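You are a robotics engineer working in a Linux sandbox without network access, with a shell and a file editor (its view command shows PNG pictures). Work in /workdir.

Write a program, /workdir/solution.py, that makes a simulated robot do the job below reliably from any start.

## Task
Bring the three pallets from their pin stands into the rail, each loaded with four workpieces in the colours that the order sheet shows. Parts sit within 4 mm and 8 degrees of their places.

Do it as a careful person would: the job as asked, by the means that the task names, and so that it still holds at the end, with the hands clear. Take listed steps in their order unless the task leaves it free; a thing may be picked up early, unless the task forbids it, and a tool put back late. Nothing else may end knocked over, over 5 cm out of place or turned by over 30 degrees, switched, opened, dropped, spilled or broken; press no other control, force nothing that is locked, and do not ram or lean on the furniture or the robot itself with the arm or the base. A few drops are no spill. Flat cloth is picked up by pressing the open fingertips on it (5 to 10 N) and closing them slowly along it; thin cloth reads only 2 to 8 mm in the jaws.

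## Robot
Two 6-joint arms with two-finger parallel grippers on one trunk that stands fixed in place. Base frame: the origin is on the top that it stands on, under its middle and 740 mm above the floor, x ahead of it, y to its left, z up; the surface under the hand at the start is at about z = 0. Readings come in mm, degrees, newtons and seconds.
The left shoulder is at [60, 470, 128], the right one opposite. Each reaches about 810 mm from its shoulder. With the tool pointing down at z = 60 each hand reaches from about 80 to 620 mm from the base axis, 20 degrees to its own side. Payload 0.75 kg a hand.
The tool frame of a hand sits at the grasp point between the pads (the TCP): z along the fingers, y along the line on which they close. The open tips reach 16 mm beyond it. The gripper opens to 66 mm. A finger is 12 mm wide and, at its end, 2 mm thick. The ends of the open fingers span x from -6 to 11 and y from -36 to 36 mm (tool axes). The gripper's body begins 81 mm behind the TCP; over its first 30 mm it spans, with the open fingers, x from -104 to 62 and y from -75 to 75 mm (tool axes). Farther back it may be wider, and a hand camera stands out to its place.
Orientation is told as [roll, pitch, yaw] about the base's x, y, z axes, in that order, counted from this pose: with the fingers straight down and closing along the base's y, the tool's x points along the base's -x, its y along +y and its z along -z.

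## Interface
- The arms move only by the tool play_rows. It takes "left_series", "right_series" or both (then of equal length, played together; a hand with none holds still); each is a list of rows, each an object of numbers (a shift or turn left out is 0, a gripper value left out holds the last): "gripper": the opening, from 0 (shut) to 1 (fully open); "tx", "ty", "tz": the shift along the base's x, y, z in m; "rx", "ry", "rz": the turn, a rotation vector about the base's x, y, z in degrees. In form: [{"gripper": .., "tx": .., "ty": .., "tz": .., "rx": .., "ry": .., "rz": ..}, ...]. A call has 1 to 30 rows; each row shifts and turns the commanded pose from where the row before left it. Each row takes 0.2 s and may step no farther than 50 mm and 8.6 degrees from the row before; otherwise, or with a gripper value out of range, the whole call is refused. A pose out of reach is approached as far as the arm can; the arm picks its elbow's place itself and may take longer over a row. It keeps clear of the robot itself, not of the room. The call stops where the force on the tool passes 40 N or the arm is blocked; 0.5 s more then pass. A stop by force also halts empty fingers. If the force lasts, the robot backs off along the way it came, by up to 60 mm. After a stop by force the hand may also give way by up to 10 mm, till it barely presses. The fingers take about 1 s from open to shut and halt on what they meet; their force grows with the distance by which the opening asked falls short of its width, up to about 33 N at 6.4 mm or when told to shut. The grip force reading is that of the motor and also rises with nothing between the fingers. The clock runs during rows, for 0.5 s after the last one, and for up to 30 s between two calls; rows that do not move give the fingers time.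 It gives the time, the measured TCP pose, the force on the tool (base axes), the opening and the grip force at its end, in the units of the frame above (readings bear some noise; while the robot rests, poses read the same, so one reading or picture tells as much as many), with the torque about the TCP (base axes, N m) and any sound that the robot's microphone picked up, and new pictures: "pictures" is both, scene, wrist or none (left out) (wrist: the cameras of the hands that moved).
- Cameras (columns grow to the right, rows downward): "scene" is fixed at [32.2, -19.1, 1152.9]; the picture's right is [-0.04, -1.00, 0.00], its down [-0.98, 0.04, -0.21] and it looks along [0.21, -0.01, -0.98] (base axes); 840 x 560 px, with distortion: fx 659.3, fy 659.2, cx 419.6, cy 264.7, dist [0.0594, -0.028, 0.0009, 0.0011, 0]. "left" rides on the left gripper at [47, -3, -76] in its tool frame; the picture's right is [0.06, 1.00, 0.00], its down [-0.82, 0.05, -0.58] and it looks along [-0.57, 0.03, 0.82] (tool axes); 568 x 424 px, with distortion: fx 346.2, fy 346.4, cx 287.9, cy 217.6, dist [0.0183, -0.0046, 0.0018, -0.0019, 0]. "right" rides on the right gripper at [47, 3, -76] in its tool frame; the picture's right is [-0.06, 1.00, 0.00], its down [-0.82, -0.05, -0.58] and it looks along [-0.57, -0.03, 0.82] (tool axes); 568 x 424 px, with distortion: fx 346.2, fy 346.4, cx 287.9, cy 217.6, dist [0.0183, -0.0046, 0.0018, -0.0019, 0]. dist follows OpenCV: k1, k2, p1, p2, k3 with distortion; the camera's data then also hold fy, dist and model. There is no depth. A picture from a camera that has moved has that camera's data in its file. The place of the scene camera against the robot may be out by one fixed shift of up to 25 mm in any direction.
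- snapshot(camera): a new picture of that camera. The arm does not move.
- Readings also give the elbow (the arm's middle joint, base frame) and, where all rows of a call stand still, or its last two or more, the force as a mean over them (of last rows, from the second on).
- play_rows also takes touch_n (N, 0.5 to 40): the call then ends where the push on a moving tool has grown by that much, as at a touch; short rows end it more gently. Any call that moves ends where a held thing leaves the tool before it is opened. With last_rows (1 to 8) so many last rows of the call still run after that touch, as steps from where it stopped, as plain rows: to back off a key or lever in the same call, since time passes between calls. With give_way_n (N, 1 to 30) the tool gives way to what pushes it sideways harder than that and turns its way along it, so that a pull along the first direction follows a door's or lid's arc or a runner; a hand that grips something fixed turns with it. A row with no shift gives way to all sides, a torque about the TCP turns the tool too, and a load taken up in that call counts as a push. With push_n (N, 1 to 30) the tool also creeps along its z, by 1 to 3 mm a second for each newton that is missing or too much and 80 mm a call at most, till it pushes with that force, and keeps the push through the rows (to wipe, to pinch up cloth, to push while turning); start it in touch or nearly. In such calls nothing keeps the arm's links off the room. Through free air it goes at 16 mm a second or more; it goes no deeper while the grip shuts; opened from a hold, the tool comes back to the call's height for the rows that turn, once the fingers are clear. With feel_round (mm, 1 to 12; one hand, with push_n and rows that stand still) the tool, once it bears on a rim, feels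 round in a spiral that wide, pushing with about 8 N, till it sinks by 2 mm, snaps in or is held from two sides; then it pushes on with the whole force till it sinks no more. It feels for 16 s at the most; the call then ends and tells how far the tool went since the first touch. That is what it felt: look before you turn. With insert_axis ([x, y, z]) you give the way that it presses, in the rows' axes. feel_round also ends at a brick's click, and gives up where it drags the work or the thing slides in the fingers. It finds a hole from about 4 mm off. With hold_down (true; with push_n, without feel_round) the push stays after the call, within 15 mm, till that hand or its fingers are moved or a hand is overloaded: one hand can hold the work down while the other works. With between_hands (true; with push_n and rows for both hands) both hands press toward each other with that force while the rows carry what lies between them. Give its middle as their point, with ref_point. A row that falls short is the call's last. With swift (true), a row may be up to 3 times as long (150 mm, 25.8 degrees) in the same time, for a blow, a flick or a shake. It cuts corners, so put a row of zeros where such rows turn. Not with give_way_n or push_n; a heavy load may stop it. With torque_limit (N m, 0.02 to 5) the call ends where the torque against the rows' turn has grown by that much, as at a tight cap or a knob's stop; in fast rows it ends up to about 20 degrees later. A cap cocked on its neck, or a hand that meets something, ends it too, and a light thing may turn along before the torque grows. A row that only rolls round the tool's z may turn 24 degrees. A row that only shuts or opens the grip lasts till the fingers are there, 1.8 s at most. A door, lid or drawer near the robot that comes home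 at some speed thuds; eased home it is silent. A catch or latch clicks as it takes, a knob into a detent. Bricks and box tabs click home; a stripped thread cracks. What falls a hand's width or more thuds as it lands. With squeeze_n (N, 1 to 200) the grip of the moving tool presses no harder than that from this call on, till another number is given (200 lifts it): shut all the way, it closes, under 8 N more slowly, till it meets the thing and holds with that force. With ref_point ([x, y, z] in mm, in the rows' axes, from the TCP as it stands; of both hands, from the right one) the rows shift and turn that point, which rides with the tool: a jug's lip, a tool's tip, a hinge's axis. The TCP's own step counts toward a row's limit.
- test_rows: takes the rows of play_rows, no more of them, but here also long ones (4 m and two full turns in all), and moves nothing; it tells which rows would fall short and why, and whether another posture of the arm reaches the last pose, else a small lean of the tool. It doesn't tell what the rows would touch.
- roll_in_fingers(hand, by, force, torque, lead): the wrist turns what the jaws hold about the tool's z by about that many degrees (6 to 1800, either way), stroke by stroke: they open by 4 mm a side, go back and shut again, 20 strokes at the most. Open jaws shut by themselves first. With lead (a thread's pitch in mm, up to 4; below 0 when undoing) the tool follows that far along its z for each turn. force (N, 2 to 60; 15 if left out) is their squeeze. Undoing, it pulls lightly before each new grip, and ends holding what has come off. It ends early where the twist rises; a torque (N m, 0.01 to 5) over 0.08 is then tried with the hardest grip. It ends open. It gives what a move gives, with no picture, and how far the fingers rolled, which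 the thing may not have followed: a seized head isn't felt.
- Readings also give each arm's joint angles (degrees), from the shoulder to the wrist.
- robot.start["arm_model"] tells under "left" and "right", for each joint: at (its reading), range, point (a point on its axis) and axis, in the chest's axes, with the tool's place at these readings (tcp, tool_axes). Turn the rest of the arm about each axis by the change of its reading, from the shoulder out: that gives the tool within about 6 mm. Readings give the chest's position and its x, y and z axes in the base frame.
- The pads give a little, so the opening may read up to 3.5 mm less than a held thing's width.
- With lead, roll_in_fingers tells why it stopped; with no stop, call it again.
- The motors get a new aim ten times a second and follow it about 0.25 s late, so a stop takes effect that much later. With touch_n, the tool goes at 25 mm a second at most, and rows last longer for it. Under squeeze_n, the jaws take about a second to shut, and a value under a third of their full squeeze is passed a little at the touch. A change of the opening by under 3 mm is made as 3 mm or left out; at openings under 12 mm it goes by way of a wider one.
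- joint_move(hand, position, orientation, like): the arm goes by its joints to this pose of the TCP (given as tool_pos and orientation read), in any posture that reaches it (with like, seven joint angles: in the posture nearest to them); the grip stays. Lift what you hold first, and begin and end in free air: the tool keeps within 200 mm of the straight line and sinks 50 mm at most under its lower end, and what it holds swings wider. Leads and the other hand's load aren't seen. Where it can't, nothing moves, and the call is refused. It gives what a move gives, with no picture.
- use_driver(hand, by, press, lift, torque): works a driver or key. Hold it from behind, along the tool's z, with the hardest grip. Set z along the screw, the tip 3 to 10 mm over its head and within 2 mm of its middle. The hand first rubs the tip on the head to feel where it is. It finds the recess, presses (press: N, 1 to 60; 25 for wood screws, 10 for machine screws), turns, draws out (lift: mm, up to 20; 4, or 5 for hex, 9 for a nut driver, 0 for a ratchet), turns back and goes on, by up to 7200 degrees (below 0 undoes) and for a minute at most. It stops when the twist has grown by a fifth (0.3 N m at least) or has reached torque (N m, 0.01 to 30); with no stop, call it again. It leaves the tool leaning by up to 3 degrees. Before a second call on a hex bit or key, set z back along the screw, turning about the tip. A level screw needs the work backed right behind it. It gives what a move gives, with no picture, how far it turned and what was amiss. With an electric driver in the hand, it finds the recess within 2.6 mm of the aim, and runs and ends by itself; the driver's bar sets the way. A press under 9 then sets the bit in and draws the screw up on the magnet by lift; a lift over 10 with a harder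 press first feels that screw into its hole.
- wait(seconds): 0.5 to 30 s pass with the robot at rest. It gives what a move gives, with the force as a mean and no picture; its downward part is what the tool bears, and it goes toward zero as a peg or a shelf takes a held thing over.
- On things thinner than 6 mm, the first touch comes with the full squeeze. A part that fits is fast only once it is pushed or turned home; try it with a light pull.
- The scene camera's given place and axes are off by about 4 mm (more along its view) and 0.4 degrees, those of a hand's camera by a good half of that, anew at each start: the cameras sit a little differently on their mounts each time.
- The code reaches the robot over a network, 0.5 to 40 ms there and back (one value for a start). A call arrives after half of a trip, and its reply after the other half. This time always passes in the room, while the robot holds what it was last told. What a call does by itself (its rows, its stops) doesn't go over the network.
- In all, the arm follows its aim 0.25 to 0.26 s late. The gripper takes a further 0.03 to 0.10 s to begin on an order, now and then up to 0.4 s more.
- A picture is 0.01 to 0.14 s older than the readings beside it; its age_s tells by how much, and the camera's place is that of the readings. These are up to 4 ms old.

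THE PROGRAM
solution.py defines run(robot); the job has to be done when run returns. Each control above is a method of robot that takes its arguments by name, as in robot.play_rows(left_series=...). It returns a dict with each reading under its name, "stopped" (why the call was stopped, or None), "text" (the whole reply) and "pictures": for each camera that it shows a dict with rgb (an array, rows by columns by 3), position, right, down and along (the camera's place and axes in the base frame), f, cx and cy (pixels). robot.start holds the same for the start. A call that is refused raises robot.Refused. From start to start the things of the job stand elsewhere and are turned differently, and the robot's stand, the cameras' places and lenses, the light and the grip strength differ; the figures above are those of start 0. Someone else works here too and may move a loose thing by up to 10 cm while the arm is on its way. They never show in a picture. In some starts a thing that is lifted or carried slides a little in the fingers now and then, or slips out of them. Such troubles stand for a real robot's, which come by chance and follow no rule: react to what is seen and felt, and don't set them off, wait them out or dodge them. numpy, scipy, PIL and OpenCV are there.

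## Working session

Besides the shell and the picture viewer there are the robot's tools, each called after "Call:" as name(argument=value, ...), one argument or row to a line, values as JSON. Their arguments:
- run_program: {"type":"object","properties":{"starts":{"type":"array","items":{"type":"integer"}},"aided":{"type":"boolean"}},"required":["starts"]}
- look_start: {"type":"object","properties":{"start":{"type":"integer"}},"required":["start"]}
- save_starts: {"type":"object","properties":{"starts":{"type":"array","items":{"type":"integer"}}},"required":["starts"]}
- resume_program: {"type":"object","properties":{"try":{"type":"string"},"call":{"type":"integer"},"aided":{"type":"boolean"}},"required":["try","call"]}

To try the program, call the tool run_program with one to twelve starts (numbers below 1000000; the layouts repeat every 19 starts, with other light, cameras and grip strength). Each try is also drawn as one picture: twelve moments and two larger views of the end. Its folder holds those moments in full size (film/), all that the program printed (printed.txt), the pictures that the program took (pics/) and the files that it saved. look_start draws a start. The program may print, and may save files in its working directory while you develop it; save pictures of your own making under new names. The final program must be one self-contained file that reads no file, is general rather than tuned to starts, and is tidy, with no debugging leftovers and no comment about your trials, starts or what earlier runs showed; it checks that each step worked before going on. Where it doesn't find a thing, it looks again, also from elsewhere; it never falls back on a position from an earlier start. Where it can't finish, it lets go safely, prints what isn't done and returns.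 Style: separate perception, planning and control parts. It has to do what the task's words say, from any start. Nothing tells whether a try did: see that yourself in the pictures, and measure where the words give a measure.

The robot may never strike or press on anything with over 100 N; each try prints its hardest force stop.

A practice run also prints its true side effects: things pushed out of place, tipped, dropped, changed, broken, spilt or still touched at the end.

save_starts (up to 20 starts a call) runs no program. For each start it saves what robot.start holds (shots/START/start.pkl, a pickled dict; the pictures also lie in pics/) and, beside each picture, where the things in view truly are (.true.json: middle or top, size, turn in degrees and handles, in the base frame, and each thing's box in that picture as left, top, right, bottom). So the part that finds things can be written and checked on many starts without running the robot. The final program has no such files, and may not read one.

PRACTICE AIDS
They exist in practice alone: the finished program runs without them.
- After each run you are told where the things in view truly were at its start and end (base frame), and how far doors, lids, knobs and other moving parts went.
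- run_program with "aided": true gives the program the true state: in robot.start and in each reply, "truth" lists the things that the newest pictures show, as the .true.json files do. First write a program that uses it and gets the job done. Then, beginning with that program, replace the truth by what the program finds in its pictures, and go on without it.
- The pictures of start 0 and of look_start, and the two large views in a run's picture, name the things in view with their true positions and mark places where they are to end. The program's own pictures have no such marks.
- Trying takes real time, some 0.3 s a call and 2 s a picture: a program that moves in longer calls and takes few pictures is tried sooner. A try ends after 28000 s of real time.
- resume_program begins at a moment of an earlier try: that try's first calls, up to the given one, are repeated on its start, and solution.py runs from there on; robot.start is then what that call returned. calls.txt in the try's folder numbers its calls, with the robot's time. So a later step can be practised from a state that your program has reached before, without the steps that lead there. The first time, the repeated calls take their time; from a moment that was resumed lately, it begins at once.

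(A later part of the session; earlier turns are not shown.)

View /workdir/tmp/a.png

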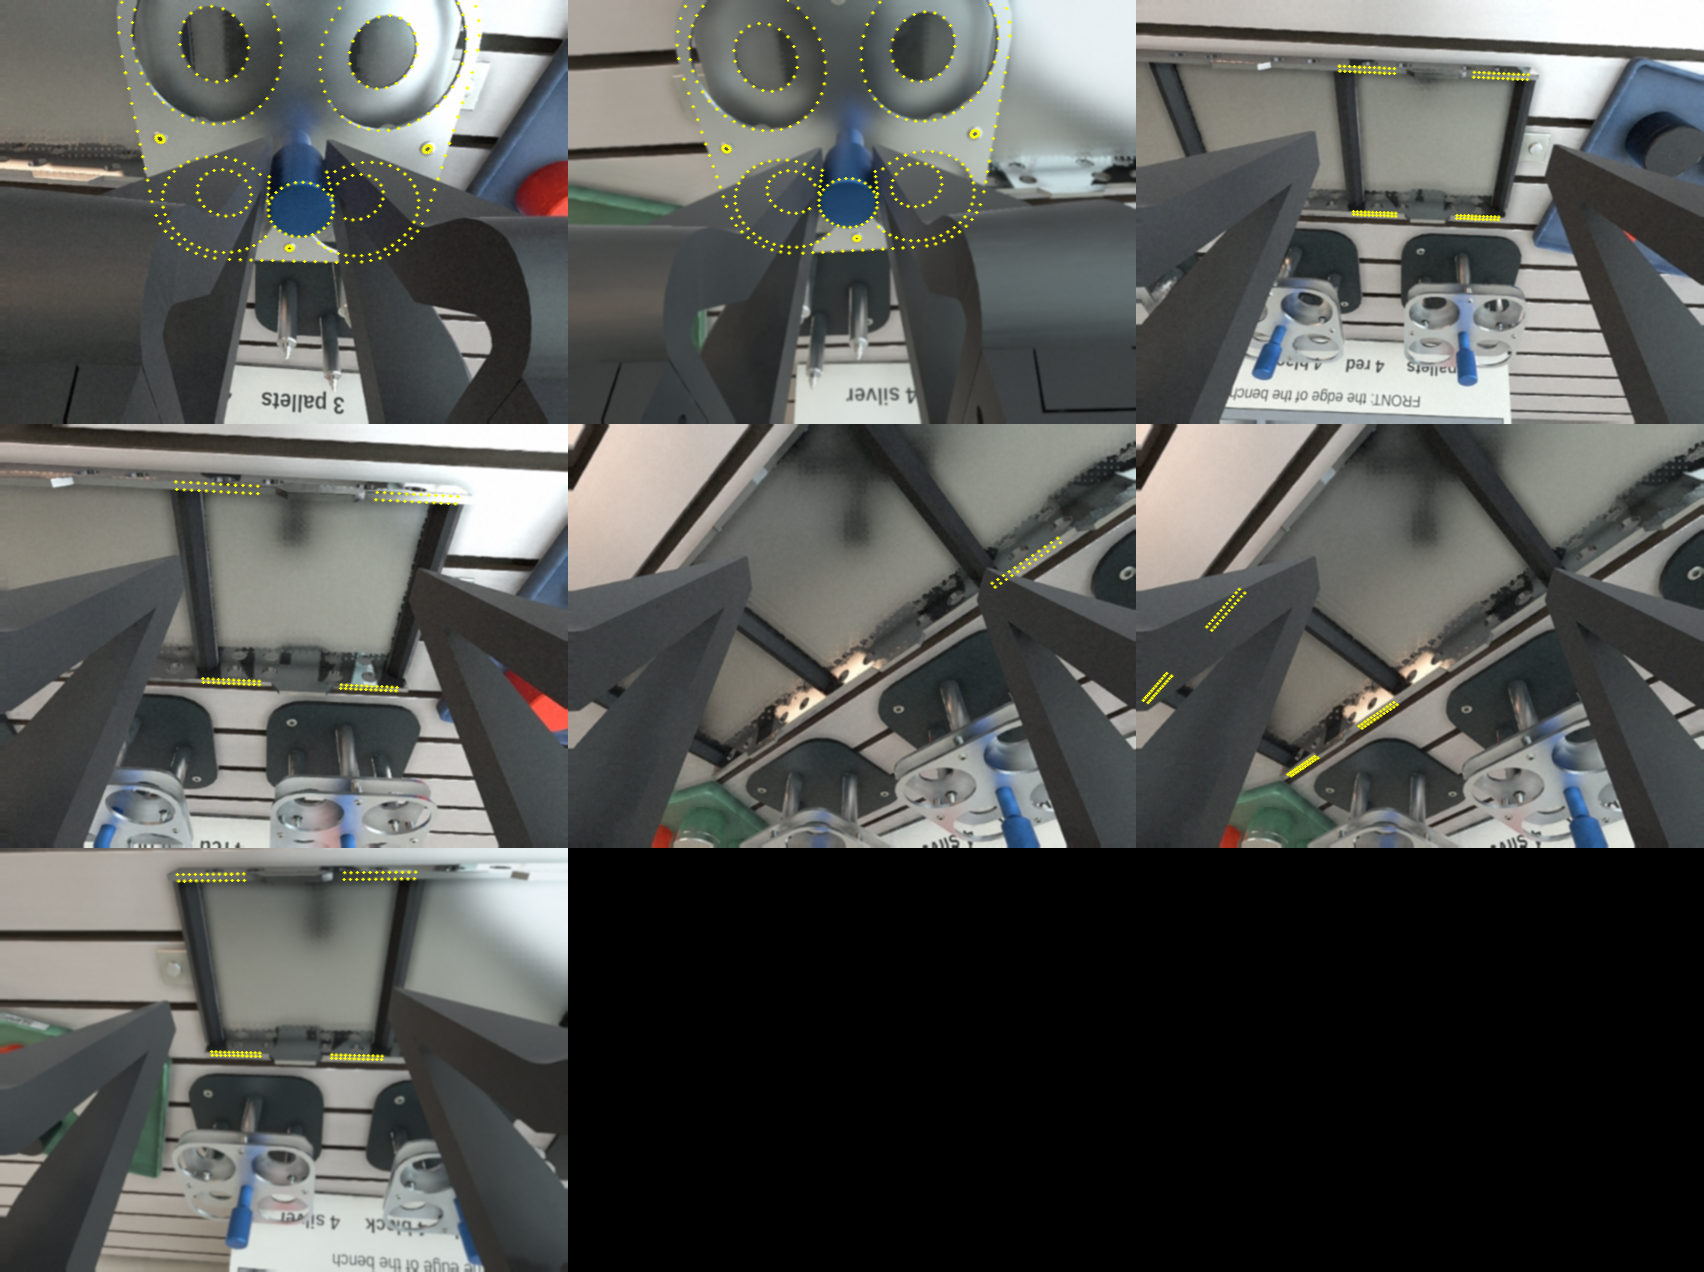

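```bash
cd /workdir; ls; ls src dev runs; cat src/a_geometry.py
```

```text
dev
pics
runs
shots
solution.py
src
start0
tmp
dev:
build.sh
common.py
exp004.py
explore_head.py
groove.py
kin.py
lib0.py
mont.py
plot.py
sol.py
t1.py
t10.py
t11.py
t12.py
t13.py
t14.py
t15.py
t16.py
t2.py
t20.py
t21.py
t22.py
t23.py
t24.py
t25.py
t26.py
t27.py
t28.py
t3.py
t4.py
t5.py
t6.py
t7.py
t8.py
t9.py

runs:
002_start17
003_start0
004_start0
005_start1
005_start5

src:
a_geometry.py
b_view.py
c_bench.py
d_things.py
g_model.py
"""Bring three pallets into the rail and load them as the order sheet shows.

Lengths are in mm and angles in degrees.  The world frame is the bench as the
scene camera sees it: z = 0 on its top, y along its slots.  Each arm learns
from its hand camera how its readings relate to that frame.

Parts: geometry, perception, control, planning, and the job that ties them up.
"""
import copy
from dataclasses import dataclass

import cv2
import numpy as np
from scipy import ndimage
from scipy.optimize import least_squares, linear_sum_assignment

# =============================================================================
# Geometry
# =============================================================================

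X, Y, Z = np.eye(3)

SLOT_PITCH = 50.0

PIECE_RADIUS, PIECE_HEIGHT = 20.0, 30.0       # a piece's frame is at its middle

PALLET_HALF = 52.0                            # a pallet's frame is at its foot
POCKET_OFFSET, POCKET_RADIUS, HOLE_RADIUS = 27.0, 21.3, 10.8
POCKET_FLOOR, POCKET_RIM = 3.0, 14.3
SCREW_OFFSET = 45.0
HANDLE_RADIUS, HANDLE_TOP = 8.0, 56.0
CORNERS = ((1, 1), (1, -1), (-1, 1), (-1, -1))

STAND_HEIGHT, TRAY_FLOOR = 54.0, 4.0
BAY_PITCH, RAIL_FLOOR = 124.0, 3.0
WALL_INNER, WALL_OUTER, WALL_TOP = 55.0, 58.0, 20.0


class Trouble(Exception):
    """A step did not work out; the job takes a fresh look and goes on."""


def turn(vector):
    """Rotation matrix of a rotation vector."""
    return cv2.Rodrigues(np.radians(np.asarray(vector, float)))[0]


def turn_vector(matrix):
    return np.degrees(cv2.Rodrigues(matrix)[0].ravel())


def turn_onto(a, b):
    """The shortest turn that brings direction a onto direction b."""
    return turn(unit(np.cross(a, b)) * angle(a, b))


def norm(v):
    return np.linalg.norm(v, axis=-1)


def unit(v):
    return v / np.maximum(norm(v), 1e-12)[..., None]


def angle(a, b):
    return np.degrees(np.arctan2(norm(np.cross(a, b)), a @ b))


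def wrap(value, period):
    return (value + period / 2) % period - period / 2


def span(half, step):
    """Evenly spaced values about zero."""
    count = round(half / step)
    return np.arange(-count, count + 1) * float(step)


def grid(*axes):
    return np.stack(np.meshgrid(*axes, indexing="ij"), -1).reshape(-1, len(axes)).astype(float)


class Pose:
    """A place p and an orientation R."""

    def __init__(self, p, R=np.eye(3)):
        self.p, self.R = np.array(p, float), R

    def __matmul__(self, other):
        if isinstance(other, Pose):
            return Pose(self @ other.p, self.R @ other.R)
        return np.asarray(other, float) @ self.R.T + self.p

    def inverse(self):
        return Pose(-self.p @ self.R, self.R.T)

    def shifted(self, shift):
        return Pose(self.p + shift, self.R)

    def raised(self, height):
        return Pose([*self.p[:2], height], self.R)

    def moved(self, step):
        """The pose after a step: a shift and a turn about its own origin."""
        return Pose(self.p + step[:3], turn(step[3:]) @ self.R)

    def step_to(self, other):
        return np.r_[other.p - self.p, turn_vector(other.R @ self.R.T)]

    @property
    def axis(self):
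        return self.R[:, 2]

    @property
    def tilt(self):
        return angle(self.axis, Z)

    @property
    def yaw(self):
        return np.degrees(np.arctan2(-self.R[0, 1], self.R[1, 1]))


def upright(p, yaw=0.0):
    return Pose(p, turn(Z * yaw))


def downward(p, yaw=0.0):
    """Tool pose with the fingers straight down."""
    return Pose(p, turn(Z * yaw) @ np.diag([-1.0, 1.0, -1.0]))


def nearest_rotation(columns):
    u, _, vt = np.linalg.svd(np.array(columns, float).T)
    return u @ vt


def seat(pallet, corner):
    """Pose of a piece that is down in one of the pallet's pockets."""
    return pallet @ Pose([*np.multiply(corner, POCKET_OFFSET), POCKET_FLOOR + PIECE_HEIGHT / 2])
```

```bash
cd /workdir; cat src/b_view.py src/c_bench.py
```

```text
# =============================================================================
# Perception: pictures, and outlines matched to them
# =============================================================================

class Outline:
    """Points on a thing's edges, each with the edge's direction and its sense.

    A sense of +1 or -1 tells which side is brighter; 0 leaves that open.
    """

    def __init__(self, points, directions, sense=0):
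        self.points = points
        self.directions = np.broadcast_to(directions, points.shape)
        self.sense = np.broadcast_to(sense, len(points))

    def __len__(self):
        return len(self.points)

    def __getitem__(self, chosen):
        return Outline(self.points[chosen], self.directions[chosen], self.sense[chosen])

    def at(self, pose):
        return Outline(pose @ self.points, self.directions @ pose.R.T, self.sense)

    def facing(self, eye):
        """For level, counter-clockwise edges: which have their outside turned to the eye."""
        return np.sum((eye - self.points) * np.cross(self.directions, Z), -1) > 0


def joined(parts):
    return Outline(*(np.concatenate([getattr(part, name) for part in parts])
                     for name in ("points", "directions", "sense")))


def line(start, end, count, sense=0):
    along = np.subtract(end, start, dtype=float)
    return Outline(start + np.outer((np.arange(count) + 0.5) / count, along), unit(along), sense)


def circle(centre, radius, count, sense=0):
    a = np.arange(count) * 2 * np.pi / count
    outward = np.c_[np.cos(a), np.sin(a), 0 * a]
    return Outline(centre + radius * outward, np.cross(Z, outward), sense)


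def flanks(eye, radius, low, high, count):
    """The two lines where a cylinder about the z axis ends in the picture."""
    toward = unit(eye * [1, 1, 0])
    cos = min(radius / max(norm(eye[:2]), 1e-6), 1.0)
    feet = [radius * (cos * toward + side * np.sqrt(1 - cos ** 2) * np.cross(Z, toward)) for side in (-1, 1)]
    return joined([line(foot + Z * low, foot + Z * high, count if cos < 0.8 else 0) for foot in feet])


def behind(points, eye, pose, radius, height):
    """Which points a cylinder hides from the eye."""
    local = pose.inverse()
    start, ray = local @ eye, local @ points - local @ eye
    ends = np.sort((np.array([[-height / 2], [height / 2]]) - start[2]) / (ray[:, 2] + 1e-9), axis=0)
    closest = -(ray[:, :2] @ start[:2]) / (np.sum(ray[:, :2] ** 2, -1) + 1e-9)
    reach = np.clip(closest, ends[0], np.minimum(ends[1], 1))
    return (ends[0] < 1) & (norm(start[:2] + reach[:, None] * ray[:, :2]) < radius)


@dataclass
class Fit:
    pose: Pose
    support: float      # share of the outline in sight that lies on an edge
    seen: float         # share of the outline that is in sight
    spread: np.ndarray  # standard deviation of the shift and the turn


class View:
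    """A picture without its distortion, and the pose of the camera that took it."""

    def __init__(self, picture):
        self.K = np.array([[picture["f"], 0, picture["cx"]],
                           [0, picture.get("fy", picture["f"]), picture["cy"]], [0, 0, 1.0]])
        size = picture["rgb"].shape[1::-1]
        u, v = cv2.initUndistortRectifyMap(self.K, np.array(picture.get("dist", np.zeros(5)), float),
                                           None, self.K, size, cv2.CV_32FC1)
        raw = cv2.remap(picture["rgb"].astype(np.float32), u, v, cv2.INTER_CUBIC, borderMode=cv2.BORDER_REPLICATE)
        self.rgb = np.maximum(cv2.GaussianBlur(raw, (0, 0), 0.8), 0)
        self.clear = ((u > 2) & (u < size[0] - 3) & (v > 2) & (v < size[1] - 3)).astype(np.uint8)
        self.pose = Pose(picture["position"], nearest_rotation([picture[k] for k in ("right", "down", "along")]))
        self._fields = {}

    def at(self, pose):
        view = copy.copy(self)
        view.pose = pose
        return view

    def _homogeneous(self, vectors):
        return vectors @ (self.pose.R @ self.K.T)

    def project(self, points):
        h = self._homogeneous(points - self.pose.p)
        return h[..., :2] / np.maximum(h[..., 2:], 1e-3)

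    def rays(self, pixels):
        return np.concatenate([pixels, np.ones_like(pixels[..., :1])], -1) @ np.linalg.inv(self.K).T @ self.pose.R.T

    def scale(self, point):
        """Pixels per mm at a point."""
        return self.K[0, 0] / max((point - self.pose.p) @ self.pose.axis, 20.0)

    @staticmethod
    def read(image, pixels, how=cv2.INTER_LINEAR):
        table = np.clip(pixels, -9, 9999).astype(np.float32).reshape(len(pixels), -1, 2)
        parts = [cv2.remap(image, table[i:i + 30000], None, how) for i in range(0, len(table), 30000)]
        return np.concatenate(parts or [image[:0, :1]]).reshape(pixels.shape[:-1] + image.shape[2:])

    def sees(self, points):
        return self.read(self.clear, self.project(points), cv2.INTER_NEAREST) > 0

    def colours(self, points):
        return self.read(self.rgb, self.project(points))

    def plan(self, xs, ys, z):
        """Brightness on a level grid, and where that is in sight."""
        points = grid(xs, ys, [z]).reshape(len(xs), len(ys), 3)
        return self.colours(points).mean(-1), self.sees(points)

    def _field(self, blur):
        """Edge direction at each pixel as a doubled angle, of length 1 where the edge is plain."""
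        if blur not in self._fields:
            image = cv2.GaussianBlur(np.sqrt(self.rgb + 8), (0, 0), blur)
            gv, gu = np.gradient(image, axis=(0, 1))
            uu, vv, uv = (np.sum(a * b, -1) for a, b in ((gu, gu), (gv, gv), (gu, gv)))
            floor = 0.09 / np.hypot(blur, 0.8)
            self._fields[blur] = np.dstack([uu - vv, 2 * uv]) / (uu + vv + np.float32(floor ** 2))[..., None]
        return self._fields[blur]

    def match(self, outline, shifts, step):
        """How well the outline meets edges under each of many shifts that lie a step apart."""
        blur = float(np.clip(round(step * self.scale(outline.points.mean(0)) * 0.9) / 2, 0.5, 4))
        field = self._field(blur) * self.clear[..., None]
        start = self._homogeneous(outline.points - self.pose.p).astype(np.float32)
        along = self._homogeneous(outline.directions).astype(np.float32)
        scores = []
        for i in range(0, len(shifts), 2000):
            h = start + self._homogeneous(shifts[i:i + 2000]).astype(np.float32)[:, None]
            pixels = h[..., :2] / np.maximum(h[..., 2:], 1e-3)
            tu, tv = (along[:, k] - pixels[..., k] * along[:, 2] for k in (0, 1))
            found = self.read(field, pixels)
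            agree = (found[..., 0] * (tv * tv - tu * tu) - found[..., 1] * 2 * tu * tv) / (tu * tu + tv * tv + 1e-9)
            seen = self.read(self.clear, pixels, cv2.INTER_NEAREST).sum(1)
            scores.append(agree.sum(1) / np.maximum(seen, 0.6 * len(outline)))
        return np.concatenate(scores)

    def edges(self, outline, reach):
        """For each point the way across the edge, how far off the edge is, and whether there is one."""
        pixels = self.project(outline.points)
        along = unit(self.project(outline.points + 0.1 * outline.directions) - pixels)
        across = np.c_[-along[:, 1], along[:, 0]]
        offsets = span(reach + 0.5, 0.25)
        band = pixels[:, None] + offsets[:, None] * across[:, None]
        profile = sum(self.read(self.rgb, band + side * along[:, None], cv2.INTER_CUBIC) for side in (-1, 0, 1)) / 3
        slope = profile[:, 4:] - profile[:, :-4]
        strength = np.where(outline.sense[:, None] == 0, norm(slope), outline.sense[:, None] * slope.sum(-1) / 3 ** 0.5)
        best = strength.argmax(1)
        found = (best > 0) & (best < strength.shape[1] - 1) & (strength.max(1) > 1.5 + 0.03 * profile.mean((1, 2)))
        return across, offsets[2 + best], found

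    def fit(self, shape, pose, slack, reaches=(4, 3, 2, 2)):
        """Settle a shape on the picture's edges.

        shape(pose, eye) gives the outline in the world; slack tells how far
        the shift and the turn may be expected to go.
        """
        first, stiffness = pose, np.diag(np.asarray(slack, float) ** -2)
        for reach in reaches:
            whole = shape(pose, self.pose.p)
            outline = whole[self.sees(whole.points)]
            if len(outline) < 8:
                return Fit(first, 0.0, 0.0, np.asarray(slack, float))
            across, offset, found = self.edges(outline, reach)
            pixels = self.project(outline.points)
            pull = np.stack([np.sum((self.project(outline.points + 0.01 * e) - pixels) * across, -1) * 100
                             for e in (X, Y, Z)], -1)
            slopes = np.c_[pull, np.radians(np.cross(outline.points - pose.p, pull))]
            step = np.zeros(6)
            for width in np.geomspace(reach, reach / 4, 6):
                weighted = slopes.T * (found / (1 + ((offset - slopes @ step) / width) ** 2))
                information = weighted @ slopes + stiffness
                step = np.linalg.solve(information, weighted @ offset - stiffness @ first.step_to(pose))
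            pose = pose.moved(step)
        support = np.mean(found & (np.abs(offset - slopes @ step) < 0.8))
        return Fit(pose, support, len(outline) / len(whole), np.sqrt(np.diag(np.linalg.inv(information))))


def peaks(scores, places, apart, count):
    """Indices of the best scores whose places lie apart from each other."""
    scores, chosen = scores.copy(), []
    while len(chosen) < count and scores.max() > 0:
        chosen.append(int(scores.argmax()))
        scores[norm(places - places[chosen[-1]]) < apart] = -1
    return chosen


# =============================================================================
# Perception: the fingers, the bench and the rail
# =============================================================================

def camera_mount(hand):
    """Where a hand's camera is meant to sit, in the tool frame."""
    side = 1 if hand == "right" else -1
    return Pose([47.0, 2.8 * side, -75.6], nearest_rotation(
        [[-0.0598 * side, 0.9982, 0], [-0.8166, -0.0489 * side, -0.5752], [-0.5741, -0.0345 * side, 0.818]]))


def finger_corners(side, gap):
    """Near and far corner of a fingertip and a point up each of its edges, in the tool frame."""
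    y = side * gap / 2
    if side < 0:
        return np.array([[8.49, y, 16.91], [-1.63, y, 16.90], [-9.43, y, -30], [14.42, y - 17, -15]])
    return np.array([[8.85, y, 15.89], [-1.15, y, 16.01], [-8.91, y, -30], [14.55, y + 17, -15]])


def measure_mount(view, hand, gap):
    """The camera's true pose in the tool frame, from the open fingers in its picture."""
    parts = []
    for side in (-1, 1):
        near, far, inner, outer = finger_corners(side, gap)
        parts += [line(near, far, 12, side)[1:-1], line(far, inner, 24, side)[2:-2],
                  line(near + Y * side * 1.5, outer, 20, -side)[2:-2]]
    fingers = joined(parts)
    view = view.at(camera_mount(hand))
    shifts = grid(*[span(7, 0.7)] * 3)
    scores = view.match(fingers, shifts, 0.7)
    fits = [view.fit(lambda pose, eye: fingers.at(pose), Pose(shifts[i]), [3, 3, 3, 0.1, 0.1, 0.1])
            for i in peaks(scores, shifts, 2, 5)]
    best = max(fits, key=lambda fit: fit.support, default=None)
    return best.pose.inverse() @ view.pose if best and best.support > 0.6 else None


def mask_fingers(view, mount, gap):
    """Take the fingers out of the part of the picture that is in sight."""
    mask = np.zeros_like(view.clear)
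    for side in (-1, 1):
        near, far, inner, outer = finger_corners(side, gap)
        knuckle = near + 1.25 * (outer - near)
        corners = [near, far, far + 1.6 * (inner - far), far + 1.6 * (inner - far) + Y * side * 150,
                   knuckle + Y * side * 150, knuckle]
        cv2.fillPoly(mask, [view.at(mount).project(np.array(corners)).round().astype(np.int32)], 1)
    view.clear = view.clear * (1 - cv2.dilate(mask, np.ones((9, 9), np.uint8)))


def slot_rays(view):
    """Pairs of rays onto the two edges of dark stripes that run about along y."""
    eye = view.pose.p
    reach = min(1.6 * eye[2], 750)
    xs, ys = eye[0] + span(reach, 0.5), eye[1] + span(reach, reach / 64)
    plan, seen = (a.T for a in view.plan(xs, ys, 0))
    plan = plan * seen
    middle = ndimage.uniform_filter1d(plan, 7, axis=1)
    darkest = ndimage.minimum_filter1d(plan, 13, axis=1)
    beside = np.minimum(np.roll(darkest, 17, 1), np.roll(darkest, -17, 1))
    dips = seen & (middle < 0.6 * beside) & (beside > 35) & (middle == ndimage.minimum_filter1d(middle, 29, axis=1))
    pairs = []
    for row, column in zip(*np.nonzero(dips[:, 20:-20])):
        column += 20
        ends = []
        for side in (-1, 1):
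            profile = plan[row, column::side][:16]
            level = (middle[row, column] + profile[14]) / 2
            k = np.argmax(profile > level)
            if k > 0:
                ends.append(xs[column] + side * 0.5 * (k - (profile[k] - level) / (profile[k] - profile[k - 1])))
        if len(ends) == 2 and 3 < ends[1] - ends[0] < 10:
            pairs.append([[x, ys[row], 0] for x in ends])
    return unit(np.reshape(pairs, (-1, 2, 3)) - eye)


def fit_slots(view, phase, doubt):
    """The step that brings the camera into line with the bench's slots.

    The slots lie at x = phase + k * SLOT_PITCH; doubt is the covariance of the
    camera's pose.  Gives the step and the information gained, or None.
    """
    rays, eye = slot_rays(view), view.pose.p
    if len(rays) < 40:
        return None
    sigma, stiffness = np.sqrt(np.diag(doubt)), np.linalg.inv(doubt)
    some = rays.mean(1)[np.linspace(0, len(rays) - 1, 150).astype(int)]
    turns = grid(*[span(min(3 * s, 9), min(160 / eye[2], 1)) for s in sigma[3:]])
    turned = np.array([turn(v) for v in turns]) @ some.T
    starts = []
    for dz in span(min(3 * sigma[2], 36), 3):
        beat = np.exp(2j * np.pi / SLOT_PITCH * (eye[0] - phase - (eye[2] + dz) * turned[:, 0] / turned[:, 2])).mean(1)
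        steps = np.c_[-np.angle(beat) * SLOT_PITCH / (2 * np.pi), np.tile([0, dz], (len(beat), 1)), turns]
        scores = np.abs(beat) - 0.01 * np.sum((steps / (sigma + 1)) ** 2, -1)
        starts.append((scores.max(), steps[scores.argmax()]))

    def misses(step):
        r = rays @ turn(step[3:]).T
        x = eye[0] + step[0] - (eye[2] + step[2]) * np.mean(r[..., 0] / r[..., 2], 1)
        return wrap(x - phase, SLOT_PITCH) * r[:, 0, 2] ** 2 * view.K[0, 0] / eye[2]

    step, root = max(starts, key=lambda start: start[0])[1], np.linalg.cholesky(stiffness)
    for width in (3, 1, 0.4):
        step = least_squares(lambda s: np.r_[misses(s), 0.3 * s @ root], step, loss="cauchy", f_scale=width).x
    good = np.abs(misses(step)) < 0.8
    if good.sum() < 40 or good.mean() < 0.55:
        return None
    slopes = np.stack([(misses(step + 1e-3 * e) - misses(step))[good] * 1e3 for e in np.eye(6)], -1)
    return step, slopes.T @ slopes / 0.6 ** 2


def divider_scores(view, xs, ys, dividers):
    """For a grid of middles, 1 mm apart in y: how dark the dividers at these offsets stand out."""
    pad = int(np.max(np.abs(dividers))) + 20
    step = xs[1] - xs[0]
    extra = round(56 / step)
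    plan, seen = view.plan(xs[0] + step * np.arange(-extra, len(xs) + extra),
                           ys[0] + np.arange(-pad, len(ys) + pad), RAIL_FLOOR)
    level = ndimage.uniform_filter1d(np.log(plan + 10), 9, axis=1)
    seen = ndimage.minimum_filter1d(seen, 37, axis=1)
    dip = np.clip(np.minimum(np.roll(level, 14, 1), np.roll(level, -14, 1)) - level, -0.3, 1.0)
    bars = ndimage.uniform_filter1d(dip * seen, 2 * extra + 1, axis=0)[extra:-extra]
    return np.mean([bars[:, pad + round(d):pad + round(d) + len(ys)] for d in dividers], axis=0)


def find_rail(view):
    """The rail's middle on the bench, roughly, or None."""
    xs, ys = 300 + span(250, 2), span(300, 1)
    scores = divider_scores(view, xs, ys, BAY_PITCH * np.array([-1.5, -0.5, 0.5, 1.5]))
    i, j = np.unravel_index(scores.argmax(), scores.shape)
    return np.array([xs[i], ys[j], RAIL_FLOOR]) if scores[i, j] > 0.2 else None


def bay_outline(pose, eye):
    """Top edges of the rail's two walls along one bay, without the tabs at their middles."""
    top = WALL_TOP - RAIL_FLOOR
    return joined([line([side * x, end * 24, top], [side * x, end * 62, top], 12)
                   for side in (-1, 1) for x in (WALL_INNER, WALL_OUTER) for end in (-1, 1)]).at(pose)


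def find_bay(view, near, reach):
    """The middle of an empty bay, looked for within reach of where it is expected, or None."""
    xs, ys = near[0] + span(reach, 1), near[1] + span(reach, 1)
    scores = divider_scores(view, xs, ys, (-BAY_PITCH / 2, BAY_PITCH / 2))
    i, j = np.unravel_index(scores.argmax(), scores.shape)
    if scores[i, j] < 0.15:
        return None
    crest = np.maximum(scores[i] - 0.6 * scores[i, j], 0) * (np.abs(ys - ys[j]) < 10)
    rough = Pose([xs[i], crest @ ys / crest.sum(), RAIL_FLOOR])
    shifts = grid(span(14, 0.5), [0], [0])
    best = shifts[view.match(bay_outline(rough, None), shifts, 0.5).argmax()]
    fit = view.fit(bay_outline, rough.shifted(best), [3, 0.01, 0.2, 0.01, 0.01, 0.01], (2, 2))
    return fit.pose.p if fit.support > 0.4 else None
```

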